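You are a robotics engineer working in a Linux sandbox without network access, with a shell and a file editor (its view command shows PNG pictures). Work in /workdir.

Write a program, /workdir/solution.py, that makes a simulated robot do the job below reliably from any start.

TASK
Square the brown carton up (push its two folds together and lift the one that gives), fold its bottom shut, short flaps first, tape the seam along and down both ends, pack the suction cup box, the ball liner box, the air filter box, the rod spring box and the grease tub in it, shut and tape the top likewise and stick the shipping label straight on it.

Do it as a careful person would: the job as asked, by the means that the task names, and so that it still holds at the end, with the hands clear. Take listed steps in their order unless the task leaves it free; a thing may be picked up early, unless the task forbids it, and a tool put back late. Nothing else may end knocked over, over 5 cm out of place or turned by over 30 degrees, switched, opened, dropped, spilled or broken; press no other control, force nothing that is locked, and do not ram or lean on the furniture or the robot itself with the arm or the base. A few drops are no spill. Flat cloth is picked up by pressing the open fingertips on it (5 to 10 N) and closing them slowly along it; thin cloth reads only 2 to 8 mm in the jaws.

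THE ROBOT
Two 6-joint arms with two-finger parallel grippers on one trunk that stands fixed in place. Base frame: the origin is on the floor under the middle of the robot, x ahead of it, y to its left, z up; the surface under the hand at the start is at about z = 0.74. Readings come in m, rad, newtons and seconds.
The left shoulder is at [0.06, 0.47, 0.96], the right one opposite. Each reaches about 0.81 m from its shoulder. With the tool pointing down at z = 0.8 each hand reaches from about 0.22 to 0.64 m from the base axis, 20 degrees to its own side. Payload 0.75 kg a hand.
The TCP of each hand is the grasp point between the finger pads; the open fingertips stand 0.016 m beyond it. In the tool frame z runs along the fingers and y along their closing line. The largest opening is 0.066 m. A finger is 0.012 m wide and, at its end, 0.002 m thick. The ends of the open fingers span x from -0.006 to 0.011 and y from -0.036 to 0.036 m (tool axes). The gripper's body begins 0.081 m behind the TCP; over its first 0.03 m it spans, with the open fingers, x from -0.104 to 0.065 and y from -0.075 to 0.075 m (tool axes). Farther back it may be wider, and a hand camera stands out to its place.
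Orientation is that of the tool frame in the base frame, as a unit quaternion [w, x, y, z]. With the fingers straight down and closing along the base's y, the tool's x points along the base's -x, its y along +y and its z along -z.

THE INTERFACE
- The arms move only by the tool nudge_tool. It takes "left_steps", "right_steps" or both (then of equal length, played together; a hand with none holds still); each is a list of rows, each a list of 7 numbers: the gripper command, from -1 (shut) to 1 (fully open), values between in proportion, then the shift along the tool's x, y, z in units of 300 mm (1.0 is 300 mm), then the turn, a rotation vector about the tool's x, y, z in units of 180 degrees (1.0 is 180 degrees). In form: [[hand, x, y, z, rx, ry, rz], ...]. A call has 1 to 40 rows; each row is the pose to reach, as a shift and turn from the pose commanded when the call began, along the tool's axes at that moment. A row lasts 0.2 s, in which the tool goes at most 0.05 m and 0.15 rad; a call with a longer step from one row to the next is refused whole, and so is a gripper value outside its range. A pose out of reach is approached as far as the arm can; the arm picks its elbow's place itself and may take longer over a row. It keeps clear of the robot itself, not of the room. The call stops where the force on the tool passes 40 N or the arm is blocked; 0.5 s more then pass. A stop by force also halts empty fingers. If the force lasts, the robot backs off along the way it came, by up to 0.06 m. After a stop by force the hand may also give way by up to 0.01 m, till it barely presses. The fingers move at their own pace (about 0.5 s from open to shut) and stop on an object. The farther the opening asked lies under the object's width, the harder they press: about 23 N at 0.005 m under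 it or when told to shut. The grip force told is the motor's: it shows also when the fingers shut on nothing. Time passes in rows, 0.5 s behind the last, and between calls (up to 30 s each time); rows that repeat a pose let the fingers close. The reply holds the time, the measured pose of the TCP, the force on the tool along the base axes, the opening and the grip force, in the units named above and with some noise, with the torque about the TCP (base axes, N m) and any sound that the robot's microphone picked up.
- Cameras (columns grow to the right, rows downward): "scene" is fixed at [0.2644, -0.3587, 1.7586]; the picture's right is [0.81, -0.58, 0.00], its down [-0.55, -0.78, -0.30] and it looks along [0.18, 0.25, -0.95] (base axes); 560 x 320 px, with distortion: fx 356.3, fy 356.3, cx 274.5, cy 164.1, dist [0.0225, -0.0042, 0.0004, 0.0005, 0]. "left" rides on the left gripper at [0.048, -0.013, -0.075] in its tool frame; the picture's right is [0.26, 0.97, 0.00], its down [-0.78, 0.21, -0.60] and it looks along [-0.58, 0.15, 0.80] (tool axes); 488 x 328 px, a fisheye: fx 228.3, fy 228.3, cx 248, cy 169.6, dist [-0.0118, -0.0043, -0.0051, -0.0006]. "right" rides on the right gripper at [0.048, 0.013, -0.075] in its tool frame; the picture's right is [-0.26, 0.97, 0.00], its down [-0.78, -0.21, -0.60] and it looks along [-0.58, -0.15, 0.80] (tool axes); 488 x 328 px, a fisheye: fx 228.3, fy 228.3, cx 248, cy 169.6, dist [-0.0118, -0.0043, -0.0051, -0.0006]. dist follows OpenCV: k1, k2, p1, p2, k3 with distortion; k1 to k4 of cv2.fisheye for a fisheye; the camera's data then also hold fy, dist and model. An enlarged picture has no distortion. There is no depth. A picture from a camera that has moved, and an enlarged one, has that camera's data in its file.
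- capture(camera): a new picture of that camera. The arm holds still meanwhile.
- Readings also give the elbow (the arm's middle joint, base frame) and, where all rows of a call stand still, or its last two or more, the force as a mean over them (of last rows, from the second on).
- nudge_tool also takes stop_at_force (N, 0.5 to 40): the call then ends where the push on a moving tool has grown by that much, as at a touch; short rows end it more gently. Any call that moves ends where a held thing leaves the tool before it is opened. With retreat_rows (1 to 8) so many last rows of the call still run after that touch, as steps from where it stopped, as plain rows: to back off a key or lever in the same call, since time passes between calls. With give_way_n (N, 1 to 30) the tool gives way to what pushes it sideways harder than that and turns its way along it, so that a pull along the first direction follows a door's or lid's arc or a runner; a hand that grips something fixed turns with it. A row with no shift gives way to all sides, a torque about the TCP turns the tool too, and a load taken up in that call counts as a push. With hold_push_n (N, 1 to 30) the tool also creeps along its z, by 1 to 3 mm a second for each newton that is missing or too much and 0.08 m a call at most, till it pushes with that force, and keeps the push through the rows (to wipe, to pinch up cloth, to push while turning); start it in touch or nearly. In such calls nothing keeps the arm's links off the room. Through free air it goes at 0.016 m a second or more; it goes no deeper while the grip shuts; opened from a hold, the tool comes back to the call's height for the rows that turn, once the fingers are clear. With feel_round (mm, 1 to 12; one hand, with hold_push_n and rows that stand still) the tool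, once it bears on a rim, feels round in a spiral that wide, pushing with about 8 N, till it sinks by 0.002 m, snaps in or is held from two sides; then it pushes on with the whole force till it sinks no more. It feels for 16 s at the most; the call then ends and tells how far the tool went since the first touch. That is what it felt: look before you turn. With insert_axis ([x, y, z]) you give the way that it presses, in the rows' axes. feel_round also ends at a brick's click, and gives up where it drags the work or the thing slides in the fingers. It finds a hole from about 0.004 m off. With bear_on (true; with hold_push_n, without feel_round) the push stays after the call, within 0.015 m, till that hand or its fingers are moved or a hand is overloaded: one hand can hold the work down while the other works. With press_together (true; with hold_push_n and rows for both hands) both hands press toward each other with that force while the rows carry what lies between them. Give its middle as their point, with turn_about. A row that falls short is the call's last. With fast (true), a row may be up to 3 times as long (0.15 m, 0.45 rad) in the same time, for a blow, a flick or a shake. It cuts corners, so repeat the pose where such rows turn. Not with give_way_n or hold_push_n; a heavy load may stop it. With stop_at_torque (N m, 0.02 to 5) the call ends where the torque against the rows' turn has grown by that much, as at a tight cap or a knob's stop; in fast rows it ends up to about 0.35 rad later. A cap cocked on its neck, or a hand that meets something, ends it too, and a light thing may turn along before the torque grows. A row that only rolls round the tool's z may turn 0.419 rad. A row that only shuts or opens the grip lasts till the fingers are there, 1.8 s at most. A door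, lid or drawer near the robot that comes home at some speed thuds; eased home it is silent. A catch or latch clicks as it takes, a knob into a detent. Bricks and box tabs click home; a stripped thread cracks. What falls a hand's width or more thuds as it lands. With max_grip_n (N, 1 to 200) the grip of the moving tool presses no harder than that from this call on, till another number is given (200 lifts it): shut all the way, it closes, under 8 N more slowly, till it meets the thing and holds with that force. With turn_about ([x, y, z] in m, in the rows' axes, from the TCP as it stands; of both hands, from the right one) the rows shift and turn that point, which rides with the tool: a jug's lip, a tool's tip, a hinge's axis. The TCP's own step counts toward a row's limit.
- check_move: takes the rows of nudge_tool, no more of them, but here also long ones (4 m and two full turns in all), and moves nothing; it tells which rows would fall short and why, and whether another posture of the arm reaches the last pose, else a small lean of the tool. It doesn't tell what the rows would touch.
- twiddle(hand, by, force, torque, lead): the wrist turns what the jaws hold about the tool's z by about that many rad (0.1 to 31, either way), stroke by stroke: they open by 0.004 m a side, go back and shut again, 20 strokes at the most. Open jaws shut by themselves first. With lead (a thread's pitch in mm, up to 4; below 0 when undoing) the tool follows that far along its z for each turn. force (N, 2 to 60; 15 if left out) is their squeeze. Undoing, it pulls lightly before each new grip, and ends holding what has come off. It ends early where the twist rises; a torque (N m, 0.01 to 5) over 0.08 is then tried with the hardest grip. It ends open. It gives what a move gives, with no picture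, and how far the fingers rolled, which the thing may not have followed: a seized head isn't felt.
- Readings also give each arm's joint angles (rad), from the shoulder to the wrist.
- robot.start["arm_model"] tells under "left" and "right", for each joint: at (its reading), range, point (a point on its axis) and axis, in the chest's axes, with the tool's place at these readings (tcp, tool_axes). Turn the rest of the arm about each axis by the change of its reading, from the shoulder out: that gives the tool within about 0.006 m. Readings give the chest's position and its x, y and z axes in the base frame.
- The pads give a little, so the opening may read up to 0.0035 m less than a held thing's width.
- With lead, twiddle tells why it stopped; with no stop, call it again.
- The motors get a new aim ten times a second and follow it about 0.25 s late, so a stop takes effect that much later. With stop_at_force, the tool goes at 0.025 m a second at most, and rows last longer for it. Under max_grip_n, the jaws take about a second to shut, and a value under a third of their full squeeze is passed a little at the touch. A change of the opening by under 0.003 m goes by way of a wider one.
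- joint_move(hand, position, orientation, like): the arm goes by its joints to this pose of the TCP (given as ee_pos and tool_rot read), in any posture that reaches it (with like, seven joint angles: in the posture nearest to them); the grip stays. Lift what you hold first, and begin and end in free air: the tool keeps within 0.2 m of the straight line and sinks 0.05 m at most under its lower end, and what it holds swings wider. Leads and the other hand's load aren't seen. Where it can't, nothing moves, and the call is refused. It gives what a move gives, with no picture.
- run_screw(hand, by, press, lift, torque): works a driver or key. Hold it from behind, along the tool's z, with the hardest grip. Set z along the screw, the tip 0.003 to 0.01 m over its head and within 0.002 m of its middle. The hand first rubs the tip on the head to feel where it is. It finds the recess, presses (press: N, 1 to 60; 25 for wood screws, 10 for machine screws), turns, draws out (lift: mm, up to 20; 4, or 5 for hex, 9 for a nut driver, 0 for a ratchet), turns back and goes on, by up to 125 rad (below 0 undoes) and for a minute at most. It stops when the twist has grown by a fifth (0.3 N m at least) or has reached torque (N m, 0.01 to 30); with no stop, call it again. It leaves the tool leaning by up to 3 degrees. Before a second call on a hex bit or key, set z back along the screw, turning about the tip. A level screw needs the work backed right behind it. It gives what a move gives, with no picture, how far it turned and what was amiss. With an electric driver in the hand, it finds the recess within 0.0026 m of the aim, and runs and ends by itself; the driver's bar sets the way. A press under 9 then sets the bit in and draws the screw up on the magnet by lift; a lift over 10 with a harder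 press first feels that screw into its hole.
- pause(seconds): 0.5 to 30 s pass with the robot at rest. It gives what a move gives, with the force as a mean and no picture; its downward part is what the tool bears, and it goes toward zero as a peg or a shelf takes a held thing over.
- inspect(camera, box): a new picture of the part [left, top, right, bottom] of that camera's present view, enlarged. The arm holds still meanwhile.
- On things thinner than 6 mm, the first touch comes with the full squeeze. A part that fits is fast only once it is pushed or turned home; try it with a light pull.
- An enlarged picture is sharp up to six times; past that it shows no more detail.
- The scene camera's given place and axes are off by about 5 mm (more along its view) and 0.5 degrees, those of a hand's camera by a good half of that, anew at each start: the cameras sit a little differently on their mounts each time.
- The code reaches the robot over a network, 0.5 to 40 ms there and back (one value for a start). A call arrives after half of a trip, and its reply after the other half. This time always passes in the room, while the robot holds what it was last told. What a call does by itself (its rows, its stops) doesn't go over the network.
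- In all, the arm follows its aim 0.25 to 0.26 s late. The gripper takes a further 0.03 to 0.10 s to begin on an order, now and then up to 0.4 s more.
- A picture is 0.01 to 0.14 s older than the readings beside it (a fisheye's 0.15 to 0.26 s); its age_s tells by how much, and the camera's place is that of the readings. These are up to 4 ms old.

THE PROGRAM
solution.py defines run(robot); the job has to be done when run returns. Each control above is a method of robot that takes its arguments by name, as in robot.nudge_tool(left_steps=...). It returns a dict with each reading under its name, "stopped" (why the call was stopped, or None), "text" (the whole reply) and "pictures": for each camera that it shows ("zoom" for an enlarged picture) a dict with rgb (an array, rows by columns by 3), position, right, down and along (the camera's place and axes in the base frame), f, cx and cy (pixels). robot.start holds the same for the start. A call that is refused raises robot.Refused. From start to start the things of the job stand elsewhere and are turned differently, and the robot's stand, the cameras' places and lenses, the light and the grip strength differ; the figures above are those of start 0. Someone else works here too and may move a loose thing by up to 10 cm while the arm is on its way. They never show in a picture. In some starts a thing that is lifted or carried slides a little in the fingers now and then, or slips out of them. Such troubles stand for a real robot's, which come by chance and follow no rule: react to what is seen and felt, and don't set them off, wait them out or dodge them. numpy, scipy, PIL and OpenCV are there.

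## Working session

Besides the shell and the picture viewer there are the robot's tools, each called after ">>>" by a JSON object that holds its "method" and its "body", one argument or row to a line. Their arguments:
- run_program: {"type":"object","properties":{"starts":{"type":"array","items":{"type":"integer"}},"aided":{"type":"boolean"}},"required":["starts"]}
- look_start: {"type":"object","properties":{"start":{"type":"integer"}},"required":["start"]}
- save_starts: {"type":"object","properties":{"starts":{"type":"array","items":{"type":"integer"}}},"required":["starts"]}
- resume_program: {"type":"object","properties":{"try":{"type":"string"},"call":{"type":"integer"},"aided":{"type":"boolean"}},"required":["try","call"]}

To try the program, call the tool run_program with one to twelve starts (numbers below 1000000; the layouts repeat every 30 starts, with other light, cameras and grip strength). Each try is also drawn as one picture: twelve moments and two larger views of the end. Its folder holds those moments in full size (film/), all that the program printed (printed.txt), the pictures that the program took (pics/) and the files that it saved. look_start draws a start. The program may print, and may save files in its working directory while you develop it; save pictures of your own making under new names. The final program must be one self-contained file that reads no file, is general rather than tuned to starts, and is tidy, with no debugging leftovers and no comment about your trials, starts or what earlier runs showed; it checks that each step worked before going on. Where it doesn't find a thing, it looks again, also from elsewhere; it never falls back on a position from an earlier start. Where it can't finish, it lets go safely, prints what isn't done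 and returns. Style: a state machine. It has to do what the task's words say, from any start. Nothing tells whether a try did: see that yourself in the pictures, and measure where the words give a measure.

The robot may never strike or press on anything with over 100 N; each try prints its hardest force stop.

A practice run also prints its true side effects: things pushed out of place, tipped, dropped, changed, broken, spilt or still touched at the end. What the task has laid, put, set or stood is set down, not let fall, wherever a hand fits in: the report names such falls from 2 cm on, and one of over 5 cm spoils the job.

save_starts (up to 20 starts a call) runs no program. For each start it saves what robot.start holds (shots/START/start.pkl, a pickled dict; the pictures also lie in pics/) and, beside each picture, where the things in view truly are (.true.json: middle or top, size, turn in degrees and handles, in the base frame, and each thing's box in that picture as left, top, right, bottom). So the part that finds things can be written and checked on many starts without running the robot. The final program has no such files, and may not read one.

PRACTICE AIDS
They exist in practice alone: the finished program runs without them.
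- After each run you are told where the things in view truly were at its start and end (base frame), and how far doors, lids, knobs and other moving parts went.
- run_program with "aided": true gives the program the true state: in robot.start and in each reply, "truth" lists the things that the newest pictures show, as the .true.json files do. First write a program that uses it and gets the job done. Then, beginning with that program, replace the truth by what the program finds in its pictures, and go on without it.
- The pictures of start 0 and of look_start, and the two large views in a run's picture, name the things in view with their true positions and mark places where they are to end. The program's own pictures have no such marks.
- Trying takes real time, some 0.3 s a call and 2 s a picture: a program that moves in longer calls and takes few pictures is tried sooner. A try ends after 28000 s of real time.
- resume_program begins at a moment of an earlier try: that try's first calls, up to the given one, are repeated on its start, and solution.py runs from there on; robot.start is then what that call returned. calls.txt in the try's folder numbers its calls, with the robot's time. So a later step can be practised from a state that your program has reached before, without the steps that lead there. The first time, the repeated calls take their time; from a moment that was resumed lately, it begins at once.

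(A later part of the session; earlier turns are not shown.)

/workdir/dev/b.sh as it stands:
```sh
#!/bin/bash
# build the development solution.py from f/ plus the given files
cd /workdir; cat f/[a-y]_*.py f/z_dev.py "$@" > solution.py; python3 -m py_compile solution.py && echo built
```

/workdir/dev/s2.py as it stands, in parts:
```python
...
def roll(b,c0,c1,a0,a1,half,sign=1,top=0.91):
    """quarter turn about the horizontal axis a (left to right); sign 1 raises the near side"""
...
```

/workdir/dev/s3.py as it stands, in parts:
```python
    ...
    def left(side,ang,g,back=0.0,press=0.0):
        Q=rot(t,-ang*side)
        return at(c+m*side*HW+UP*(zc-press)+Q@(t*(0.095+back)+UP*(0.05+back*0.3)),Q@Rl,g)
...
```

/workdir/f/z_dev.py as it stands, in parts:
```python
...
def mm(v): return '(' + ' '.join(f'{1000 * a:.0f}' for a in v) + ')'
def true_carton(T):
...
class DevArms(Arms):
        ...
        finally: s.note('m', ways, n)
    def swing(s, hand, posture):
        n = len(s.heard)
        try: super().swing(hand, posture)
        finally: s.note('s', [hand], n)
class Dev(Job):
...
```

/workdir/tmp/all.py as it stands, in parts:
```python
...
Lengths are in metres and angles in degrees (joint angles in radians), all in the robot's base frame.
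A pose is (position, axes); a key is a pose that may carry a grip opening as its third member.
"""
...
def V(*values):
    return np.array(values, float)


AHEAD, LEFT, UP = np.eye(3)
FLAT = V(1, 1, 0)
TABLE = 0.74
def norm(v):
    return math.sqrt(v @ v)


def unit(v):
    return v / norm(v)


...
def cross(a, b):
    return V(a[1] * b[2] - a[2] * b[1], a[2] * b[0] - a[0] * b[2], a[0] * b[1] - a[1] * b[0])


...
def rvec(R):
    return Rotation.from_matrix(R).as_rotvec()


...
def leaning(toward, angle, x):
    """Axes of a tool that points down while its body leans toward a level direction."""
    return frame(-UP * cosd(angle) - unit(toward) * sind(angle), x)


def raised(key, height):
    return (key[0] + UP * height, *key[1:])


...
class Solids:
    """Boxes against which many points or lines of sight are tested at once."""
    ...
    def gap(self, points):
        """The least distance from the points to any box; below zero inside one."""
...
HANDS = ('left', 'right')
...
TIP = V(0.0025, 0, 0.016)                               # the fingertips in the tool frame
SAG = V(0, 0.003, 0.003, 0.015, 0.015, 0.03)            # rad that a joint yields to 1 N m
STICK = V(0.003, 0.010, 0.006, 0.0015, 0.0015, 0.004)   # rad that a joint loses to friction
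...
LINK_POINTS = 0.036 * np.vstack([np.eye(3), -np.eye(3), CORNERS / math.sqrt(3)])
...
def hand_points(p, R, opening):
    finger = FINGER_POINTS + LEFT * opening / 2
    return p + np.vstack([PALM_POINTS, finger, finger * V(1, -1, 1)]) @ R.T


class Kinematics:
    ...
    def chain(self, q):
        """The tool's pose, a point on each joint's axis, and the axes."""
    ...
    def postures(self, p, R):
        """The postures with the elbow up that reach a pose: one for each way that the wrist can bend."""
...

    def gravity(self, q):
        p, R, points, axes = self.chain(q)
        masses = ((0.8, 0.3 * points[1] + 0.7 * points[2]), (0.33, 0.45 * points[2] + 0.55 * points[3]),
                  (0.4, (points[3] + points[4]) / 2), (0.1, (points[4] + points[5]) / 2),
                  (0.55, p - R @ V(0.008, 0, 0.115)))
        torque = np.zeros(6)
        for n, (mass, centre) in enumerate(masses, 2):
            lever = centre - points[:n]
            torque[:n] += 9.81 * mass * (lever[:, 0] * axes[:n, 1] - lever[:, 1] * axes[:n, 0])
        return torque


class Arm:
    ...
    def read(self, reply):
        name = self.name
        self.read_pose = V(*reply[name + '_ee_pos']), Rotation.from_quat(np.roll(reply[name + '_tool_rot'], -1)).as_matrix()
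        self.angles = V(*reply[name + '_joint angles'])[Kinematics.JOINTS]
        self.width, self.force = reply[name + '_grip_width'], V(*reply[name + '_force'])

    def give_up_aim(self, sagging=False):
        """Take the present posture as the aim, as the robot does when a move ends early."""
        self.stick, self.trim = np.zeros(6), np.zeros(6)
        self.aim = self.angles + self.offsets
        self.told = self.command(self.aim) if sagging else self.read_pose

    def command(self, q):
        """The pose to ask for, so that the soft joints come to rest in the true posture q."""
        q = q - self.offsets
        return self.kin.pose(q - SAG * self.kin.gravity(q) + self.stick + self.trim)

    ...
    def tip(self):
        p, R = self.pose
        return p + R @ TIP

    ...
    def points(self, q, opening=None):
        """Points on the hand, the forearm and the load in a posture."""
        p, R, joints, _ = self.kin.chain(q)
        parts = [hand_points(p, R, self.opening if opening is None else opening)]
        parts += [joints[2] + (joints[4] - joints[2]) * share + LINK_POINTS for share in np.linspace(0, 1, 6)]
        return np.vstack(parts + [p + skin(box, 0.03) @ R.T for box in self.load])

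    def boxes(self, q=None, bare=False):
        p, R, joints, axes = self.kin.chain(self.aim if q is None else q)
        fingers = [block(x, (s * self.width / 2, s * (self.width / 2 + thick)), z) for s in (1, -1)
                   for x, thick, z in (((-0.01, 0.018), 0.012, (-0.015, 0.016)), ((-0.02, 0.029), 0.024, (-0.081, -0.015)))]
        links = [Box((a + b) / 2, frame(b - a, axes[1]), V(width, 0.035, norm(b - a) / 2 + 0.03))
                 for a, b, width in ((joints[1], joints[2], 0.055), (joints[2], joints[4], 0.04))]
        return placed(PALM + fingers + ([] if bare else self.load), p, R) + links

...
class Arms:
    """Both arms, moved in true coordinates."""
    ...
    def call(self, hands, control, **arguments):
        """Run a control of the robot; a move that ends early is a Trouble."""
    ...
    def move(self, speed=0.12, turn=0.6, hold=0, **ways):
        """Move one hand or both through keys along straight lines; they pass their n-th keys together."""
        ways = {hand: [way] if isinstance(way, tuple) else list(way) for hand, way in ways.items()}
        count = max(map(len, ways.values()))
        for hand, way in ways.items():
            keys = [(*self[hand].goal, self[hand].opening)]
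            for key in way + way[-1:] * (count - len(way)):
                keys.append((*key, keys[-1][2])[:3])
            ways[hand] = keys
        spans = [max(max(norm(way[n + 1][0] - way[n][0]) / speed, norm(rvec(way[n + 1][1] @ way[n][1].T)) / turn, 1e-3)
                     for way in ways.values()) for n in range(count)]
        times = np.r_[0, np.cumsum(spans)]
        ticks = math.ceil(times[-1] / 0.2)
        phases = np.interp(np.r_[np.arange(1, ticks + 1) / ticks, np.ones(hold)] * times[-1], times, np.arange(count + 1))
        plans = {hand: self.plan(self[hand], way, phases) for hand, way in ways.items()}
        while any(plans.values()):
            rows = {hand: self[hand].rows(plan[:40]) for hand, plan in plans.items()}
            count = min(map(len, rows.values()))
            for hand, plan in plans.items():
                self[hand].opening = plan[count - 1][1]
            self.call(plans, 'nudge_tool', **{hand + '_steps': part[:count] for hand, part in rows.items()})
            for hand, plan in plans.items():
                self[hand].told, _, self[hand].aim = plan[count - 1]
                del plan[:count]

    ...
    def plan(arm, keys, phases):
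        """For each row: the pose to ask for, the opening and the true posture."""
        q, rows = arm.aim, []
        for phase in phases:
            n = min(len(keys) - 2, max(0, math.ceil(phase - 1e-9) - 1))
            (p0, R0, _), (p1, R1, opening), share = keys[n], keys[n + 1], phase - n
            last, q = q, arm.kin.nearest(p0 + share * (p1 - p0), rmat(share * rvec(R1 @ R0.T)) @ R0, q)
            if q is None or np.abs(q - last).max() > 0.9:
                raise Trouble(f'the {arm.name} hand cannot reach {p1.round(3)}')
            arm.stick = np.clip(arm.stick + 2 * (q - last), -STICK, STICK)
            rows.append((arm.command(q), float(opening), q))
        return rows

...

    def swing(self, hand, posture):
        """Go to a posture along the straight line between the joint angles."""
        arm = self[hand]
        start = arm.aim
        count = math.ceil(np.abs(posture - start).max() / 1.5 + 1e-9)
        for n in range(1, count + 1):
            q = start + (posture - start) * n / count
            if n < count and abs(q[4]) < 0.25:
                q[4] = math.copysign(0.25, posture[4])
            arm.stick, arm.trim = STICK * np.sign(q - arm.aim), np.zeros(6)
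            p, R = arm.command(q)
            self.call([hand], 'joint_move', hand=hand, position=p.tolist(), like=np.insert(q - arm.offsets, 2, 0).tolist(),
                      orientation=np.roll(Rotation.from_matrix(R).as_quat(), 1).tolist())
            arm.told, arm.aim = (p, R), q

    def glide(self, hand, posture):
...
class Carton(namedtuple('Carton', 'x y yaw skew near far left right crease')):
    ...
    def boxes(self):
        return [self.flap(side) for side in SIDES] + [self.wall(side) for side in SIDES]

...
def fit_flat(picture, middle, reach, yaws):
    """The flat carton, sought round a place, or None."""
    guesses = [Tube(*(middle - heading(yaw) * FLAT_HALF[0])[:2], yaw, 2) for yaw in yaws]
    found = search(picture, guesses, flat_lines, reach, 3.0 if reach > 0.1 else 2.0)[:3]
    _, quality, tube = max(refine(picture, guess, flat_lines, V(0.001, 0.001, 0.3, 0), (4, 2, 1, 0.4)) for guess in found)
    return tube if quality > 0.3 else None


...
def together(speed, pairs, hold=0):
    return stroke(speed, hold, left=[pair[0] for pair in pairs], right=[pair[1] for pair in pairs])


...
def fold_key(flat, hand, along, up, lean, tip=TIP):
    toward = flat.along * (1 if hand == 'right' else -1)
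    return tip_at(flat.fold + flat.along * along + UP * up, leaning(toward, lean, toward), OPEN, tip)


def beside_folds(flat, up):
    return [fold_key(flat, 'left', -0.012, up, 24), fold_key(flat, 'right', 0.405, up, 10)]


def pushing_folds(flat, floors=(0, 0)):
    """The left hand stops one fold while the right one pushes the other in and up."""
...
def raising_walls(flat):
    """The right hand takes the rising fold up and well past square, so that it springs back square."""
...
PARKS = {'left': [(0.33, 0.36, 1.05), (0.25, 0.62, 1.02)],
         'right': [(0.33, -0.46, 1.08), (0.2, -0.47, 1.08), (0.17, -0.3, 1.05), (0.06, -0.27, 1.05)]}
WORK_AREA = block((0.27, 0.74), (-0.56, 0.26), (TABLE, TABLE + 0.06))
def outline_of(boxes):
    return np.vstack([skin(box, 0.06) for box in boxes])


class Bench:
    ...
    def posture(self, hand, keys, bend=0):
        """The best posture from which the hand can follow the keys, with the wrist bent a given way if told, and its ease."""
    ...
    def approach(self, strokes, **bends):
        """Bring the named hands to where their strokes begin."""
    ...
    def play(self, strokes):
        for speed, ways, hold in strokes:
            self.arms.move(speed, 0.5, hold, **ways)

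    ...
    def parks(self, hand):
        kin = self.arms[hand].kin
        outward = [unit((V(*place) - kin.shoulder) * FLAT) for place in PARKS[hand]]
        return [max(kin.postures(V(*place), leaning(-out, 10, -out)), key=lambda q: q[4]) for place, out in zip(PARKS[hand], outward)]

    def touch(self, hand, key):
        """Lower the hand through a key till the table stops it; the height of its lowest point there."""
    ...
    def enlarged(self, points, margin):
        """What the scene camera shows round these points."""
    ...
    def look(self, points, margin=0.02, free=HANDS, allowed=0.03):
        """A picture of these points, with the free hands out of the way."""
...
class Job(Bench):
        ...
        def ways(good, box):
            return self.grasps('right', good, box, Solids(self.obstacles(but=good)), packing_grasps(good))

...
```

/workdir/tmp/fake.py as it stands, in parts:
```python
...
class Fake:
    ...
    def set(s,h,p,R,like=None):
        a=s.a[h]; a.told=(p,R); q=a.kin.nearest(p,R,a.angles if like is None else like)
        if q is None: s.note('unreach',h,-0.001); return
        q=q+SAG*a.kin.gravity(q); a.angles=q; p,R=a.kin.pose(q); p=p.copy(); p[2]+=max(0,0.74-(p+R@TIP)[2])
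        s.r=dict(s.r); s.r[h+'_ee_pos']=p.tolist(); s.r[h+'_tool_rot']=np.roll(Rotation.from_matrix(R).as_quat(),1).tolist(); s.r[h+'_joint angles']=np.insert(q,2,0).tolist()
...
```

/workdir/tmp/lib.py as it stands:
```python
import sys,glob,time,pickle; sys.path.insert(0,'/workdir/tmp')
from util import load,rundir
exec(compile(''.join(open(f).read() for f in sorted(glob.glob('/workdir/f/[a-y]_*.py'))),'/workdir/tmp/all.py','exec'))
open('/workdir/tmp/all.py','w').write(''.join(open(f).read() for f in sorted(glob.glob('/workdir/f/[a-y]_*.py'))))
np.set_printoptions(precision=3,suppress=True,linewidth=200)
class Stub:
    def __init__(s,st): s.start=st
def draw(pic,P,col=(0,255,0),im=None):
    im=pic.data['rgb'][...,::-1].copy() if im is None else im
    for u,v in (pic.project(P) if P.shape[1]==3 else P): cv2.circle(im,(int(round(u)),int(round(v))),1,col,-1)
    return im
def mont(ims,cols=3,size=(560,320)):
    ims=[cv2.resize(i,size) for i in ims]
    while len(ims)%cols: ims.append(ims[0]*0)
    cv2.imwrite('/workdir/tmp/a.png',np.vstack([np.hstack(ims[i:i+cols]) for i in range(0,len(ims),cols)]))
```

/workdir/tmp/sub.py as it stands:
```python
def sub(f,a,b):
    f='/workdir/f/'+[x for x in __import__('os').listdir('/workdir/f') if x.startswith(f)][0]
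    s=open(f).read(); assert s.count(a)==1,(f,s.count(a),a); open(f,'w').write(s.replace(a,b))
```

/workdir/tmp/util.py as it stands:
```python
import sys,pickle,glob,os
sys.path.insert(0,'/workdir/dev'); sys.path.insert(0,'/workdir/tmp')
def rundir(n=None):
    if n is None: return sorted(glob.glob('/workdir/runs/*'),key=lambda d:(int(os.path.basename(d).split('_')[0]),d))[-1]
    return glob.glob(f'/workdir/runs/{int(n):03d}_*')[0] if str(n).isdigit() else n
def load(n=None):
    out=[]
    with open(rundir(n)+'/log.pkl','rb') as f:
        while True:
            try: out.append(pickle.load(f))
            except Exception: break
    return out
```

```bash
cd /workdir; for s in 9 19 29; do echo "# $s"; grep -E "^  X|^[a-zA-Z]" runs/064_start$s/out.txt | sed -E 's/ (bb|bt|lb|lt|fb|ft|rb|rt)-?0//g' | cut -c1-150; done
```

```text
# 9
  X 0.0 10 0.002 0.37 zL 0.3 zR -0.2 d 400.2 F 14 25 lw2 bw178
  X 0.0 10 0.002 0.35 zL -0.2 zR -0.2 d 400.7 F 19 35 lw2 bw178
square_up: stopped in row 6 (right hand): the arm was blocked (hand on something outside); the commanded pose is now the measured one
  X 0.0 10 0.002 0.37 zL -0.4 zR -0.2 d 400.9 F 12 26 lw2 bw178
square_up: stopped in row 8 (right hand): the arm was blocked (hand on something outside); the commanded pose is now the measured one
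  X 0.0 10 0.002 0.37 zL -0.2 zR -0.3 d 400.2 F 13 27 lw2 bw178
  X 0.0 10 0.002 0.35 zL -0.3 zR -0.4 d 400.3 F 17 34 lw2 bw178
square_up: stopped in row 8 (right hand): the arm was blocked (hand on something outside); the commanded pose is now the measured one
  X 0.0 10 0.002 0.37 zL -0.2 zR -0.4 d 400.4 F 14 26 lw2 bw178
square_up: stopped in row 7 (right hand): the force on the tool passed its limit at 40 N (the readings are from after the stop); the commanded pose is
Not done: the job stopped at "square_up" on the carton's bottom.
TRUE (array([ 0.326, -0.106,  0.823]), 87.0, 'bw178')
# 19
  X 0.0 10 0.002 0.37 zL -0.2 zR 0.2 d 402.0 F 13 29 lw2 bw178
square_up: stopped in row 3 (right hand): the force on the tool passed its limit at 41 N (the readings are from after the stop); the commanded pose is
  X 0.0 10 0.002 0.37 zL -0.1 zR -0.4 d 402.1 F 12 28 lw2 bw178
square_up: stopped in row 3 (right hand): the force on the tool passed its limit at 40 N (the readings are from after the stop); the commanded pose is
  X 0.0 10 0.002 0.37 zL -0.4 zR 0.0 d 402.3 F 11 28 lw2 bw178
square_up: stopped in row 3 (right hand): the force on the tool passed its limit at 40 N (the readings are from after the stop); the commanded pose is
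  X 0.0 10 0.002 0.37 zL -0.1 zR 0.8 d 402.3 F 12 28 lw2 bw178
square_up: stopped in row 3 (right hand): the force on the tool passed its limit at 40 N (the readings are from after the stop); the commanded pose is
Not done: the job stopped at "square_up" on the carton's bottom.
TRUE (array([ 0.333, -0.1  ,  0.823]), 86.0, 'bw178')
# 29
  X 0.0 10 0.002 0.37 zL 0.3 zR 2.7 d 400.7 F 10 12 lw2 bw178
  X 0.0 10 0.002 0.35 zL 0.3 zR 3.1 d 401.6 F 9 17 lw2 bw178
  X 0.0 10 0.002 0.34 zL 0.2 zR 20.6 d 401.6 F 10 19 lw2 bw178
  X 0.003 10 0.002 0.37 zL 4.0 zR 1.6 d 396.7 F 9 11 lw2 bw178
  X 0.003 10 0.002 0.35 zL 3.9 zR 1.9 d 397.8 F 10 15 lw2 bw178
  X 0.003 10 0.002 0.34 zL 3.8 zR 19.6 d 397.2 F 16 16 lw2 bw178
  X 0.0055 10 0.002 0.37 zL 5.9 zR 1.6 d 393.0 F 9 9 lw2 bw178
  X 0.0055 10 0.002 0.35 zL 5.7 zR 1.7 d 394.0 F 8 14 lw2 bw178
  X 0.0055 10 0.002 0.34 zL 5.5 zR 19.5 d 393.2 F 10 15 lw2 bw178
  X 0.008 10 0.002 0.37 zL 8.4 zR 0.6 d 367.3 F 6 3 lw2 bw178
  X 0.008 10 0.002 0.35 zL 8.5 zR 0.9 d 357.7 F 6 4 lw2 bw178
  X 0.008 10 0.002 0.34 zL 9.5 zR 17.2 d 355.3 F 8 7 lw2 bw178
  X 0.003 17 0.002 0.37 zL 3.5 zR 1.0 d 397.3 F 9 10 lw2 bw178
  X 0.003 17 0.002 0.35 zL 3.4 zR 1.1 d 398.1 F 10 14 lw2 bw178
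  X 0.003 17 0.002 0.34 zL 3.4 zR 17.6 d 397.5 F 10 15 lw2 bw178
  X 0.003 26 0.009 0.37 zL 4.1 zR 10.9 d 393.5 F 7 9 lw2 bw178
  X 0.003 26 0.009 0.35 zL 4.1 zR 14.6 d 350.2 F 7 4 bw178 lw2
  X 0.003 26 0.009 0.34 zL 4.2 zR 26.4 d 333.2 F 3 1 bw178 lw2
  X 0 26 0.009 0.37 zL 0.2 zR 13.3 d 389.2 F 8 9 lw2 bw178
  X 0 26 0.009 0.35 zL 0.2 zR 14.0 d 353.3 F 5 4 bw178 lw2
  X 0 26 0.009 0.34 zL 0.4 zR 26.2 d 332.2 F 5 2 bw178 lw2
  X 0.003 0 0.002 0.37 zL 4.2 zR 3.0 d 398.6 F 8 10 lw2 bw178
  X 0.003 0 0.002 0.35 zL 4.1 zR 3.3 d 399.3 F 10 15 lw2 bw178
  X 0.003 0 0.002 0.34 zL 3.9 zR 19.0 d 399.1 F 12 17 lw2 bw178
The carton is packed, taped and labelled.
TRUE (array([ 0.425, -0.059,  0.823]), 115.0, 'lw2 bw178')
```

```bash
cd /workdir; cat runs/028_start9/out.txt runs/028_start9/printed.txt 2>/dev/null | cut -c1-150 | sed -n '9,40p'; grep -n "def open_up" -A32 runs/028_start9/solution.py | grep -n "corner\|ths" | head
```

```text
0.389438989894738
    c back wall 153; c left wall 27
#8 th70 l p [ 0.433 -0.024  0.772] err [22.8 26.  -8.8] [ 1.9 -0.3  1.7] F [-5. 16.  1.] w 0.0659 
#8 th70 r p [ 0.415 -0.335  0.898] err [  4.9 -13.8   3.2] [-1.1 -0.2 -0.6] F [ -5. -10.   8.] w 0.066 
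    c back wall 113; c left wall 67
#10 th105 l p [ 0.423 -0.081  0.772] err [13.1 11.5 -4.4] [ 0.8 -0.4  1.2] F [-3.  9.  3.] w 0.0659 
#10 th105 r p [ 0.413 -0.284  0.911] err [ 3.   4.9 15.7] [ 0.2 -1.7  1. ] F [-1.  1. 21.] w 0.0659 
    c back wall 71; c left wall 109
#12 away l p [0.41  0.048 0.853] err [-0.5  0.  -3.4] [-0.1  0.3  0.3] F [ 4. -4. -3.] w 0.066 
#12 away r p [ 0.409 -0.251  0.875] err [-0.9 -1.  -0.1] [-0.1  0.2 -0.2] F [-5. -6.  1.] w 0.066 
    c back wall 50; c left wall 130; c right wall 130
#14 over130 r p [ 0.41  -0.239  0.866] err [ 0.4 -3.2  4. ] [-0.3  0.3 -0.4] F [-6. -7.  7.] w 0.066 
    c back wall 45; c left wall 135; c right wall 135
#16 over138 r p [ 0.416 -0.231  0.866] err [  6.  -11.5  19.2] [-1.  -0.1 -0.4] F [ -9. -14.  26.] w 0.066 
    c back wall 45; c left wall 135; c right wall 135
    c [0.42, -0.228, 0.742] y-88.0 t0; c back bottom flap 0; c back top flap 0; c back wall 97; c left top flap -0; c left wall 83; c right bottom fla
CHECKPOINT 20
10:298-    def corner(th,s,ov,press=0):
12:300-    for ths in ((40,50,60,70),(80,90,100,105)):
14:302-        for th in ths:
18:306-            Rw.append(corner(th,s,np.interp(th,[40,60,100],[0.03,0.018,0.012]),np.interp(th,[80,105],[0,0.006])))
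21:309-    b.move(left=[(pl-a*0.03+UP*0.015,Rl),(pl-a*0.07+UP*0.04,Rl),(pl-a*0.14+UP*0.08,Rl)],right=[corner(th,s,0.008,0.007) for th in (112,118,122)],speed=0.06); say(b,'away'); look(b,pat='wall')
23:311-        b.move(right=corner(th,s,0.004,0.007),speed=0.03,hold=1); say(b,f'over{th}','right'); look(b,pat='wall')
24:312-    b.move(right=[corner(th,s,0,-0.002) for th in (130,120,110,100,90,80)],speed=0.04)
```

```bash
cd /workdir/tmp; cat > p1.py <<'E'
from sub import sub
sub('a_','''A pose is (position, axes); a key is a pose that may carry a grip opening as its third member.''','''A pose is (position, axes). A key is a pose, then perhaps a grip opening, then perhaps a force to push with there.''')
sub('b_','''SAG = V(0, 0.003, 0.003,''','''SAG = V(0.013, 0.003, 0.003,''')
sub('b_','''    def gravity(self, q):
        p, R, points, axes = self.chain(q)
''','''    def torques(self, q, push):
        """What the arm's weight and the answer to a push of the tool ask of each joint."""
        p, R, points, axes = self.chain(q)
''')
sub('b_','''        torque = np.zeros(6)
''','''        torque = (np.cross(push, p - points) * axes).sum(1)
''')
sub('b_','''        self.stick, self.trim = np.zeros(6), np.zeros(6)
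        self.aim =''','''        self.stick, self.trim, self.push = np.zeros(6), np.zeros(6), np.zeros(3)
        self.aim =''')
sub('b_','SAG * self.kin.gravity(q) +','SAG * self.kin.torques(q, self.push) +')
sub('b_','''            keys = [(*self[hand].goal, self[hand].opening)]
            for key in way + way[-1:] * (count - len(way)):
                keys.append((*key, keys[-1][2])[:3])
            ways[hand] = keys
        spans = [max(max(norm(way[n + 1][0] - way[n][0]) / speed, norm(rvec(way[n + 1][1] @ way[n][1].T)) / turn, 1e-3)
                     for way in ways.values()) for n in range(count)]
''','''            keys = [(*self[hand].goal, self[hand].opening, self[hand].push)]
            for key in way + way[-1:] * (count - len(way)):
                keys.append((*key, *(keys[-1][2], np.zeros(3))[len(key) - 2:]))
            ways[hand] = keys
        spans = np.max([[max(norm(b[0] - a[0]) / speed, norm(rvec(b[1] @ a[1].T)) / turn, norm(b[3] - a[3]) / 12, 1e-3)
                         for a, b in zip(way, way[1:])] for way in ways.values()], axis=0)
''')
sub('b_','''            (p0, R0, _), (p1, R1, opening), share = keys[n], keys[n + 1], phase - n
''','''            (p0, R0, _, push0), (p1, R1, opening, push1), share = keys[n], keys[n + 1], phase - n
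''')
sub('b_','''            arm.stick = np.clip(arm.stick + 2 * (q - last), -STICK, STICK)
''','''            arm.stick, arm.push = np.clip(arm.stick + 2 * (q - last), -STICK, STICK), push0 + share * (push1 - push0)
''')
sub('b_','''        p, R, joints, _ = self.kin.chain(q)
        parts = [hand_points(p, R, self.opening if opening is None else opening)]
''','''        p, R, joints, axes = self.kin.chain(q)
        parts = [hand_points(p, R, self.opening if opening is None else opening),
                 joints[2] + 0.06 * cross(unit(joints[2] - joints[1]), axes[1]) + LINK_POINTS]
''')
sub('b_','''        """Points on the hand, the forearm and the load in a posture."""''','''        """Points on the hand, the back of the elbow, the forearm and the load in a posture."""''')
sub('b_','''    def swing(self, hand, posture):
        """Go to a posture along the straight line between the joint angles."""
        arm = self[hand]
        start = arm.aim
        count = math.ceil(np.abs(posture - start).max() / 1.5 + 1e-9)
        for n in range(1, count + 1):
            q = start + (posture - start) * n / count
            if n < count and abs(q[4]) < 0.25:
                q[4] = math.copysign(0.25, posture[4])
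            arm.stick, arm.trim = STICK * np.sign(q - arm.aim), np.zeros(6)
            p, R = arm.command(q)
            self.call([hand], 'joint_move', hand=hand, position=p.tolist(), like=np.insert(q - arm.offsets, 2, 0).tolist(),
                      orientation=np.roll(Rotation.from_matrix(R).as_quat(), 1).tolist())
            arm.told, arm.aim = (p, R), q
''','''    def swing(self, hand, posture, step=1.5):
        """Go to a posture along the straight line between the joint angles, in shorter steps where the robot declines."""
        arm = self[hand]
        start = arm.aim
        count = math.ceil(np.abs(posture - start).max() / step + 1e-9)
        for n in range(1, count + 1):
            q = start + (posture - start) * n / count
            if n < count and abs(q[4]) < 0.25:
                q[4] = math.copysign(0.25, posture[4])
            arm.stick, arm.trim, arm.push = STICK * np.sign(q - arm.aim), np.zeros(6), np.zeros(3)
            p, R = arm.command(q)
            try:
                self.call([hand], 'joint_move', hand=hand, position=p.tolist(), like=np.insert(q - arm.offsets, 2, 0).tolist(),
                          orientation=np.roll(Rotation.from_matrix(R).as_quat(), 1).tolist())
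            except Trouble as trouble:
                if step < 0.5 or not trouble.__cause__:
                    raise
                return self.swing(hand, posture, step / 2)
            arm.told, arm.aim = (p, R), q
''')
sub('f_','''        kin = self.arms[hand].kin
        outward = [unit((V(*place) - kin.shoulder) * FLAT) for place in PARKS[hand]]
        return [max(kin.postures(V(*place), leaning(-out, 10, -out)), key=lambda q: q[4]) for place, out in zip(PARKS[hand], outward)]
''','''        """Postures that keep an arm out of the way, the handiest first."""
        arm, found = self.arms[hand], []
        for place in np.array(PARKS[hand]):
            back = (arm.kin.shoulder - place) * FLAT
            q = max(arm.kin.postures(place, leaning(back, 10, back)), key=lambda q: q[4])
            if not found or Solids(self.room).gap(arm.points(q)) > 0.025:
                found.append(q)
        return found
''')
sub('f_',"(0.17, -0.3, 1.05), (0.06, -0.27, 1.05)]}","(0.17, -0.3, 1.05), (0.06, -0.27, 1.05), (0.06, -0.16, 1.05)]}")
sub('z_','''    def swing(s, hand, posture):
        n = len(s.heard)
        try: super().swing(hand, posture)''','''    def swing(s, hand, posture, step=1.5):
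        n = len(s.heard)
        if step < 1.5: print('  DECLINED', step, s[hand].aim, posture)
        try: super().swing(hand, posture, step)''')
E
python3 p1.py; sed -i 's/SAG\*a.kin.gravity(q)/SAG*a.kin.torques(q,s.job.arms[h].push)/' fake.py; cat > t1.py <<'E'
from lib import *
st=pickle.load(open('/workdir/shots/11/start.pkl','rb')); A=Arms(Stub(st)); arm=A.right
q=V(1.09,-0.57,2.11,0,1.44,0); print(arm.points(q)[:,1].min()); q=V(1.53,-0.56,2.12,0,1.44,0); print(arm.points(q)[:,1].min())
for arm in (A.left,A.right):
  q=arm.aim; p0=arm.command(q)[0]
  for F in np.eye(3)*10: arm.push=F; print(F,arm.command(q)[0]-p0)
E
python3 t1.py; cd ..; cat > dev/x1.py <<'E'
def square_up(s):
    flat = s.tube; A = s.arms
    def angle():
        s.enlarged(outline_of(flat.boxes()), 0.03); return true_carton(A.robot.truth)[2]
    start = [together(0.12, [beside_folds(flat, 0.1), beside_folds(flat, 0.03)])]
    s.approach(start + pushing_folds(flat) + raising_walls(flat), left=0, right=0); s.play(start)
    z0 = {}
    for hand, key in zip(HANDS, beside_folds(flat, 0)):
        s.touch(hand, key); z0[hand] = A[hand].tip[2]; A.move(0.03, **{hand: raised(key, 0.01)})
    for lean, lift in ((24, 0.03), (12, 0.03), (18, 0.05)):
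        ul, ur = z0['left'] - TABLE - 0.002, z0['right'] - TABLE
        A.move(0.05, left=fold_key(flat, 'left', -0.016, 0.012, 24), right=fold_key(flat, 'right', 0.409, 0.012, lean))
        A.move(0.02, 0.5, 1, left=fold_key(flat, 'left', -0.016, ul, 24), right=fold_key(flat, 'right', 0.409, ur, lean))
        a = flat.along
        for F, up in ((10, 0), (12, lift), (16, lift), (20, lift), (24, lift), (28, lift), (16, 0.07)):
            A.move(0.02, 0.5, 2, left=(*fold_key(flat, 'left', -0.003, ul, 24), a * F), right=(*fold_key(flat, 'right', 0.396 - up * 0.1, ur + up, lean), -a * F))
            print('  X', lean, F, up, 'zL %.1f zR %.1f' % ((A.left.tip[2] - z0['left']) * 1000, (A.right.tip[2] - z0['right']) * 1000), 'd %.1f' % (norm(A.left.tip - A.right.tip) * 1000),
                  'F %.0f %.0f' % (-A.left.force @ a, A.right.force @ a), mm(A.left.lag), mm(A.right.lag), angle())
        A.move(0.02, 0.5, 1, right=[(*fold_key(flat, 'right', 0.396, ur + 0.004, lean), -a * 4), fold_key(flat, 'right', 0.415, ur + 0.004, lean)], left=[(*fold_key(flat, 'left', -0.003, ul, 24), a * 4), fold_key(flat, 'left', -0.012, ul + 0.004, 24)])
        A.move(0.05, left=fold_key(flat, 'left', -0.02, 0.03, 24), right=fold_key(flat, 'right', 0.415, 0.03, lean))
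        flat = fit_flat(s.look(outline_of(flat.boxes()), free=[]), flat.middle, 0.03, flat.yaw + np.arange(-8, 9, 2)) or flat
    return 'done'
Dev.square_up = square_up
Dev.touch_table = lambda s: 'make_room'
Dev.TRIES = 1
E
dev/b.sh dev/x1.py
```

```text
-0.6547111002331855
-0.6709400274428557
[10.  0.  0.] [0.016 0.01  0.001]
[ 0. 10.  0.] [ 0.009  0.019 -0.001]
[ 0.  0. 10.] [ 0.001 -0.001  0.008]
[10.  0.  0.] [ 0.025 -0.011  0.   ]
[ 0. 10.  0.] [-0.011  0.013  0.   ]
[ 0.  0. 10.] [-0.    -0.     0.008]
built
```

>>> {"method": "run_program", "body": {
  "starts": [9,29,11],
  "aided": true
}}

```text
start 9: the program ran to its end; ended at 175 s after 157 calls; force stops 0; side effects: none; picture: runs/065_start9/film.png
truly, at the start (base frame, m): suction cup box middle [0.324, 0.103, 0.76], turned -176.0 degrees; brown carton inside top [0.365, -0.095, 0.823], turned -90.0 degrees; ball liner box middle [0.295, 0.19, 0.755], turned -90.0 degrees; air filter box middle [0.44, 0.096, 0.76], turned 127.0 degrees; rod spring box middle [0.471, 0.218, 0.754], turned 67.0 degrees; grease tub middle [0.386, 0.185, 0.759], turned -86.0 degrees; shipping label middle [0.59, 0.14, 0.815], turned -90.0 degrees; brown carton front bottom flap middle [0.319, -0.095, 0.742], turned to 0.0 degrees (shut 90.0, open 0.0); brown carton left bottom flap middle [0.323, -0.06, 0.748], turned to 0.0 degrees (shut 90.0, open 0.0); brown carton back bottom flap middle [0.319, -0.255, 0.751], turned to 0.0 degrees (shut 90.0, open 0.0); brown carton left wall middle [0.41, -0.06, 0.748], turned to 2.0 degrees (shut 90.0, open 0.0); brown carton back wall middle [0.41, -0.255, 0.751], turned to 178.0 degrees (shut 90.0, open 0.0); brown carton left top flap middle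 [0.497, -0.06, 0.748], turned to 0.0 degrees (shut 90.0, open 0.0); brown carton front top flap middle [0.501, -0.095, 0.742], turned to 0.0 degrees (shut 90.0, open 0.0); brown carton back top flap middle [0.501, -0.255, 0.751], turned to 0.0 degrees (shut 90.0, open 0.0); folded teal t-shirt middle [0.386, 0.41, 0.791], turned -90.0 degrees
truly, at the end (base frame, m): suction cup box middle [0.324, 0.103, 0.76], turned -176.0 degrees; brown carton inside top [0.313, -0.11, 0.823], turned -91.0 degrees; ball liner box middle [0.295, 0.19, 0.755], turned -90.0 degrees; air filter box middle [0.44, 0.096, 0.76], turned 127.0 degrees; rod spring box middle [0.471, 0.218, 0.754], turned 67.0 degrees; grease tub middle [0.386, 0.185, 0.759], turned -86.0 degrees; shipping label middle [0.59, 0.14, 0.815], turned -90.0 degrees; brown carton left wall middle [0.358, -0.076, 0.748], turned to 2.0 degrees (shut 90.0, open 0.0); brown carton right wall middle [0.353, -0.306, 0.745], turned to 2.0 degrees (shut 90.0, open 0.0); red tape gun middle [0.434, -0.486, 0.769], turned 10.0 degrees; brown carton left bottom flap middle [0.271, -0.074, 0.749], turned to -0.2 degrees (shut 90.0, open 0.0); brown carton left top flap middle [0.445, -0.078, 0.748], turned to 0.0 degrees (shut 90.0, open 0.0); brown carton right top flap middle [0.44, -0.308, 0.745], turned to 0.0 degrees (shut 90.0, open 0.0); brown carton right bottom flap middle [0.265, -0.304, 0.745], turned to 0.0 degrees (shut 90.0, open 0.0); brown carton back wall middle [0.354, -0.271, 0.751], turned to 178.0 degrees (shut 90.0, open 0.0); brown carton back top flap middle [0.445, -0.273, 0.751], turned to 0.0 degrees (shut 90.0, open 0.0)
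truly, parts that move: brown carton front bottom flap turns from 90 (shut) to 0 (open) degrees: 0 at the start, 0 to 0.4 on the way, 0.4 at the end; brown carton left bottom flap turns from 90 (shut) to 0 (open) degrees: 0 at the start, -0.2 to 0 on the way, -0.2 at the end; brown carton back bottom flap turns from 90 (shut) to 0 (open) degrees: 0 at the start, 0 to 0 on the way, 0 at the end; brown carton left wall turns from 90 (shut) to 0 (open) degrees: 2 at the start, 2 to 2 on the way, 2 at the end; brown carton back wall turns from 90 (shut) to 0 (open) degrees: 178 at the start, 178 to 178 on the way, 178 at the end; brown carton left top flap turns from 90 (shut) to 0 (open) degrees: 0 at the start, 0 to 0 on the way, 0 at the end; brown carton front top flap turns from 90 (shut) to 0 (open) degrees: 0 at the start, 0 to 0 on the way, -0 at the end; brown carton back top flap turns from 90 (shut) to 0 (open) degrees: 0 at the start, 0 to 0 on the way, 0 at the end

start 29: the program ran to its end; ended at 106 s after 94 calls; force stops 0; side effects: none; picture: runs/065_start29/film.png
truly, at the start (base frame, m): brown carton middle [0.483, -0.093, 0.742], turned -91.0 degrees; suction cup box middle [0.331, 0.086, 0.76], turned -44.0 degrees; brown carton inside top [0.439, -0.092, 0.823], turned -91.0 degrees; ball liner box middle [0.325, 0.202, 0.755], turned -66.0 degrees; air filter box middle [0.504, 0.139, 0.76], turned -52.0 degrees; rod spring box middle [0.557, 0.232, 0.754], turned -171.0 degrees; grease tub middle [0.403, 0.184, 0.759], turned 91.0 degrees; shipping label middle [0.673, 0.114, 0.815], turned -65.0 degrees; brown carton left bottom flap middle [0.397, -0.056, 0.748], turned to 0.0 degrees (shut 90.0, open 0.0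); brown carton front bottom flap middle [0.392, -0.091, 0.742], turned to 0.0 degrees (shut 90.0, open 0.0); folded teal t-shirt middle [0.436, 0.41, 0.791], turned -90.0 degrees; folded teal t-shirt middle [0.437, 0.405, 0.771], turned -89.0 degrees; brown carton left wall middle [0.484, -0.058, 0.748], turned to 2.0 degrees (shut 90.0, open 0.0); brown carton back bottom flap middle [0.388, -0.251, 0.751], turned to 0.0 degrees (shut 90.0, open 0.0); folded teal t-shirt middle [0.435, 0.412, 0.75], turned -91.0 degrees; brown carton back wall middle [0.479, -0.253, 0.751], turned to 178.0 degrees (shut 90.0, open 0.0)
truly, at the end (base frame, m): brown carton middle [0.477, -0.067, 0.742], turned -67.0 degrees; suction cup box middle [0.331, 0.086, 0.76], turned -44.0 degrees; brown carton inside top [0.436, -0.085, 0.824], turned -67.0 degrees; ball liner box middle [0.325, 0.202, 0.755], turned -66.0 degrees; air filter box middle [0.504, 0.139, 0.76], turned -52.0 degrees; rod spring box middle [0.557, 0.232, 0.754], turned -171.0 degrees; grease tub middle [0.403, 0.184, 0.759], turned 91.0 degrees; shipping label middle [0.673, 0.114, 0.815], turned -65.0 degrees; folded teal t-shirt middle [0.436, 0.41, 0.791], turned -90.0 degrees; folded teal t-shirt middle [0.437, 0.405, 0.771], turned -89.0 degrees; folded teal t-shirt middle [0.435, 0.412, 0.75], turned -91.0 degrees; red tape gun middle [0.484, -0.463, 0.769], turned 9.0 degrees; brown carton back bottom flap middle [0.457, -0.25, 0.751], turned to 0.2 degrees (shut 90.0, open 0.0)
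truly, parts that move: brown carton left bottom flap turns from 90 (shut) to 0 (open) degrees: 0 at the start, 0 to 0 on the way, 0 at the end; brown carton front bottom flap turns from 90 (shut) to 0 (open) degrees: 0 at the start, 0 to 0.1 on the way, 0.1 at the end; brown carton left wall turns from 90 (shut) to 0 (open) degrees: 2 at the start, 2 to 2 on the way, 2 at the end; brown carton back bottom flap turns from 90 (shut) to 0 (open) degrees: 0 at the start, 0 to 0.2 on the way, 0.2 at the end; brown carton back wall turns from 90 (shut) to 0 (open) degrees: 178 at the start, 178 to 178 on the way, 178 at the end; brown carton left top flap turns from 90 (shut) to 0 (open) degrees: 0 at the start, 0 to 0 on the way, 0 at the end; brown carton front top flap turns from 90 (shut) to 0 (open) degrees: 0 at the start, 0 to 0.1 on the way, 0.1 at the end; brown carton back top flap turns from 90 (shut) to 0 (open) degrees: 0 at the start, 0 to 0.2 on the way, 0.2 at the end

start 11: the program ran to its end; ended at 175 s after 152 calls; force stops 0; side effects: none; picture: runs/065_start11/film.png
truly, at the start (base frame, m): brown carton middle [0.462, -0.096, 0.742], turned -83.0 degrees; suction cup box middle [0.518, 0.223, 0.76], turned 119.0 degrees; brown carton inside top [0.417, -0.101, 0.823], turned -83.0 degrees; ball liner box middle [0.344, 0.128, 0.755], turned -90.0 degrees; air filter box middle [0.436, 0.097, 0.76], turned 114.0 degrees; rod spring box middle [0.415, 0.212, 0.754], turned 137.0 degrees; grease tub middle [0.545, 0.112, 0.759], turned -22.0 degrees; shipping label middle [0.67, 0.118, 0.815], turned -70.0 degrees; folded teal t-shirt middle [0.436, 0.41, 0.791], turned -90.0 degrees; brown carton left bottom flap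 middle [0.371, -0.071, 0.748], turned to 0.0 degrees (shut 90.0, open 0.0); folded teal t-shirt middle [0.437, 0.405, 0.771], turned -89.0 degrees; brown carton front bottom flap middle [0.371, -0.107, 0.742], turned to 0.0 degrees (shut 90.0, open 0.0); folded teal t-shirt middle [0.435, 0.412, 0.75], turned -91.0 degrees; brown carton left wall middle [0.458, -0.061, 0.748], turned to 2.0 degrees (shut 90.0, open 0.0); brown carton back bottom flap middle [0.39, -0.265, 0.751], turned to 0.0 degrees (shut 90.0, open 0.0); brown carton back wall middle [0.481, -0.254, 0.751], turned to 178.0 degrees (shut 90.0, open 0.0)
truly, at the end (base frame, m): brown carton middle [0.361, -0.093, 0.742], turned -84.0 degrees; suction cup box middle [0.518, 0.223, 0.76], turned 119.0 degrees; brown carton inside top [0.316, -0.098, 0.823], turned -84.0 degrees; ball liner box middle [0.344, 0.128, 0.755], turned -90.0 degrees; air filter box middle [0.436, 0.097, 0.76], turned 114.0 degrees; rod spring box middle [0.415, 0.212, 0.754], turned 137.0 degrees; grease tub middle [0.545, 0.112, 0.759], turned -22.0 degrees; shipping label middle [0.67, 0.118, 0.815], turned -70.0 degrees; brown carton left wall middle [0.357, -0.058, 0.748], turned to 2.0 degrees (shut 90.0, open 0.0); brown carton right wall middle [0.382, -0.287, 0.745], turned to 2.0 degrees (shut 90.0, open 0.0); red tape gun middle [0.505, -0.453, 0.769], turned 23.0 degrees; brown carton left top flap middle [0.444, -0.049, 0.748], turned to 0.0 degrees (shut 90.0, open 0.0); brown carton left bottom flap middle [0.27, -0.068, 0.748], turned to 0.0 degrees (shut 90.0, open 0.0); brown carton back wall middle [0.379, -0.252, 0.751], turned to 178.0 degrees (shut 90.0, open 0.0); brown carton right bottom flap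 middle [0.296, -0.297, 0.745], turned to 0.0 degrees (shut 90.0, open 0.0); brown carton back top flap middle [0.469, -0.242, 0.751], turned to 0.0 degrees (shut 90.0, open 0.0)
truly, parts that move: brown carton left bottom flap turns from 90 (shut) to 0 (open) degrees: 0 at the start, 0 to 0 on the way, 0 at the end; brown carton front bottom flap turns from 90 (shut) to 0 (open) degrees: 0 at the start, 0 to 0.1 on the way, 0.1 at the end; brown carton left wall turns from 90 (shut) to 0 (open) degrees: 2 at the start, 2 to 2 on the way, 2 at the end; brown carton back bottom flap turns from 90 (shut) to 0 (open) degrees: 0 at the start, 0 to 0 on the way, 0 at the end; brown carton back wall turns from 90 (shut) to 0 (open) degrees: 178 at the start, 178 to 178 on the way, 178 at the end; brown carton left top flap turns from 90 (shut) to 0 (open) degrees: 0 at the start, 0 to 0 on the way, 0 at the end; brown carton front top flap turns from 90 (shut) to 0 (open) degrees: 0 at the start, 0 to 0 on the way, 0 at the end; brown carton back top flap turns from 90 (shut) to 0 (open) degrees: 0 at the start, 0 to 0 on the way, 0 at the end
```

```bash
cd /workdir; for s in 9 29 11; do echo "# $s"; grep -E "^  X|^[a-zA-Z]" runs/065_start$s/out.txt | sed -E 's/ (bb|bt|lb|lt|fb|ft|rb|rt)-?0//g' | cut -c1-150; done
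```

```text
# 9
  X 24 10 0 zL 5.4 zR 1.8 d 390.0 F 9 14 (-9 -13 7) (2 -5 2) lw2 bw178
  X 24 12 0.03 zL 5.3 zR 30.8 d 387.5 F 13 15 (-8 -11 7) (-1 -2 1) lw2 bw178
  X 24 16 0.03 zL 5.5 zR 31.1 d 387.2 F 13 18 (-8 -11 7) (-2 -2 1) lw2 bw178
  X 24 20 0.03 zL 5.5 zR 31.1 d 386.8 F 20 23 (-8 -11 7) (-2 -2 1) lw2 bw178
  X 24 24 0.03 zL 5.6 zR 31.4 d 386.4 F 23 25 (-8 -11 7) (-2 -1 1) lw2 bw178
  X 24 28 0.03 zL 5.7 zR 31.8 d 386.5 F 28 29 (-7 -11 8) (-2 -1 2) lw2 bw178
  X 24 16 0.07 zL 5.7 zR 71.2 d 386.5 F 16 16 (-7 -11 8) (-0 0 1) lw2 bw178
  X 12 10 0 zL 3.9 zR 0.5 d 394.0 F 17 14 (-6 -6 6) (-2 -1 0) lw2 bw178
  X 12 12 0.03 zL 4.0 zR 30.0 d 392.4 F 16 13 (-6 -6 6) (-1 -2 0) lw2 bw178
  X 12 16 0.03 zL 4.2 zR 30.3 d 392.1 F 18 18 (-5 -6 6) (-0 -2 0) lw2 bw178
  X 12 20 0.03 zL 4.2 zR 30.8 d 391.8 F 22 24 (-5 -7 6) (0 -1 1) lw2 bw178
  X 12 24 0.03 zL 4.3 zR 31.3 d 391.3 F 26 25 (-5 -7 6) (1 -1 1) lw2 bw178
  X 12 28 0.03 zL 4.6 zR 31.9 d 390.8 F 29 28 (-5 -7 7) (1 -1 2) lw2 bw178
  X 12 16 0.07 zL 5.0 zR 70.8 d 389.4 F 19 15 (-5 -8 7) (1 0 1) lw2 bw178
  X 18 10 0 zL 6.2 zR 1.2 d 388.5 F 10 15 (-10 -13 8) (2 -3 1) lw2 bw178
  X 18 12 0.05 zL 6.0 zR 50.0 d 386.6 F 16 12 (-9 -11 8) (-0 -1 -0) lw2 bw178
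  X 18 16 0.05 zL 6.1 zR 50.5 d 386.4 F 16 18 (-8 -11 8) (0 -1 0) lw2 bw178
  X 18 20 0.05 zL 6.2 zR 51.0 d 385.8 F 22 21 (-8 -11 8) (0 -0 1) lw2 bw178
  X 18 24 0.05 zL 6.3 zR 52.3 d 385.5 F 26 24 (-8 -11 8) (1 -0 2) lw2 bw178
  X 18 28 0.05 zL 6.5 zR 52.8 d 384.8 F 27 29 (-8 -12 8) (1 0 3) lw2 bw178
  X 18 16 0.07 zL 6.6 zR 71.4 d 384.6 F 18 15 (-8 -12 8) (1 1 1) lw2 bw178
The carton is packed, taped and labelled.
TRUE (array([ 0.313, -0.11 ,  0.823]), 89.0, 'lw2 bw178')
# 29
  X 24 10 0 zL 5.2 zR 1.8 d 388.2 F 19 13 (-1 -5 7) (-1 6 2) lw2 bw178
  X 24 12 0.03 zL 6.3 zR 29.8 d 385.4 F 16 12 (-0 -7 8) (-1 4 -0) lw2 bw178
  X 24 16 0.03 zL 6.4 zR 30.4 d 385.1 F 17 17 (-0 -7 8) (-2 4 0) lw2 bw178
square_up: stopped in row 4 (right hand): the arm was blocked (hand on something outside); the commanded pose is now the measured one
Not done: the job stopped at "square_up" on the carton's bottom.
TRUE (array([ 0.436, -0.085,  0.824]), 113.0, 'bb0')
# 11
  X 24 10 0 zL 3.2 zR 1.4 d 393.6 F 15 10 (-2 -2 5) (-1 4 1) lw2 bw178
  X 24 12 0.03 zL 3.4 zR 29.2 d 393.7 F 15 12 (-2 -3 5) (-3 0 -1) lw2 bw178
  X 24 16 0.03 zL 3.8 zR 30.5 d 393.1 F 20 17 (-2 -3 6) (-2 0 1) lw2 bw178
  X 24 20 0.03 zL 3.9 zR 31.2 d 392.6 F 25 22 (-1 -3 6) (-3 1 1) lw2 bw178
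  X 24 24 0.03 zL 4.0 zR 31.7 d 391.8 F 28 25 (-1 -4 6) (-3 1 2) lw2 bw178
  X 24 28 0.03 zL 4.2 zR 31.7 d 391.5 F 33 30 (-1 -5 6) (-4 0 2) lw2 bw178
  X 24 16 0.07 zL 4.6 zR 72.6 d 390.5 F 18 16 (-1 -6 7) (-0 2 3) lw2 rw2 bw178
  X 12 10 0 zL 3.9 zR 0.5 d 395.7 F 16 12 (-5 -6 6) (-1 -2 1) lw2 bw178
  X 12 12 0.03 zL 3.8 zR 30.3 d 394.8 F 18 15 (-4 -6 6) (-1 -3 0) lw2 bw178
  X 12 16 0.03 zL 3.8 zR 31.3 d 395.1 F 18 19 (-4 -5 6) (-0 -3 1) lw2 bw178
  X 12 20 0.03 zL 3.9 zR 31.5 d 394.7 F 23 23 (-4 -6 6) (-0 -3 2) lw2 bw178
  X 12 24 0.03 zL 4.1 zR 32.1 d 394.2 F 26 27 (-4 -6 6) (-1 -3 2) lw2 bw178
  X 12 28 0.03 zL 4.7 zR 32.6 d 393.1 F 29 31 (-4 -7 7) (-0 -3 3) lw2 bw178
  X 12 16 0.07 zL 4.9 zR 71.5 d 392.6 F 18 17 (-4 -7 7) (1 -2 2) lw2 bw178
  X 18 10 0 zL 5.2 zR 0.8 d 391.1 F 17 9 (-3 -4 7) (0 4 1) lw2 bw178
  X 18 12 0.05 zL 5.3 zR 50.1 d 391.1 F 16 12 (-3 -5 7) (-1 1 0) lw2 bw178
  X 18 16 0.05 zL 5.9 zR 51.7 d 389.7 F 19 17 (-3 -6 8) (-0 1 2) lw2 bw178
  X 18 20 0.05 zL 5.8 zR 53.4 d 389.6 F 26 21 (-2 -6 8) (0 1 3) lw2 bw178
  X 18 24 0.05 zL 6.2 zR 53.4 d 388.4 F 27 25 (-2 -7 8) (0 1 3) lw2 bw178
  X 18 28 0.05 zL 6.2 zR 53.9 d 388.3 F 31 28 (-2 -7 8) (-1 1 4) lw2 bw178
  X 18 16 0.07 zL 6.4 zR 72.6 d 388.5 F 17 15 (-2 -8 8) (-0 1 3) lw2 bw178
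The carton is packed, taped and labelled.
TRUE (array([ 0.316, -0.098,  0.823]), 96.0, 'lw2 bw178')
```

```bash
cd /workdir; python3 - <<'E'
s=open('dev/x1.py').read()
s=s.replace("for lean, lift in ((24, 0.03), (12, 0.03), (18, 0.05)):","for ll, lean, lift in ((12, 26, 0.03), (24, 26, 0.03), (12, 12, 0.03), (5, 33, 0.015)):")
s=s.replace("0.012, 24)","0.012, ll)").replace("ul, 24)","ul, ll)").replace("ul + 0.004, 24)","ul + 0.004, ll)").replace("0.03, 24)","0.03, ll)")
s=s.replace("left=fold_key(flat, 'left', -0.016, ul, ll)","left=(*fold_key(flat, 'left', -0.016, ul, ll), -5 * UP)").replace("a * F)","a * F - 5 * UP)",1).replace("print('  X', lean","print('  X', ll, lean")
s=s.replace("(20, lift), (24, lift), (28, lift), (16, 0.07)","(20, lift), (25, lift)").replace("(12, lift)","(8, lift), (12, lift)").replace("(10, 0)","(8, 0)")
open('dev/x1.py','w').write(s)
E
grep -n "5 \* UP" dev/x1.py | cut -c1-220; dev/b.sh dev/x1.py
```

```text
13:        A.move(0.02, 0.5, 1, left=(*fold_key(flat, 'left', -0.016, ul, ll), -5 * UP), right=fold_key(flat, 'right', 0.409, ur, lean))
16:            A.move(0.02, 0.5, 2, left=(*fold_key(flat, 'left', -0.003, ul, ll), a * F - 5 * UP), right=(*fold_key(flat, 'right', 0.396 - up * 0.1, ur + up, lean), -a * F))
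built
```

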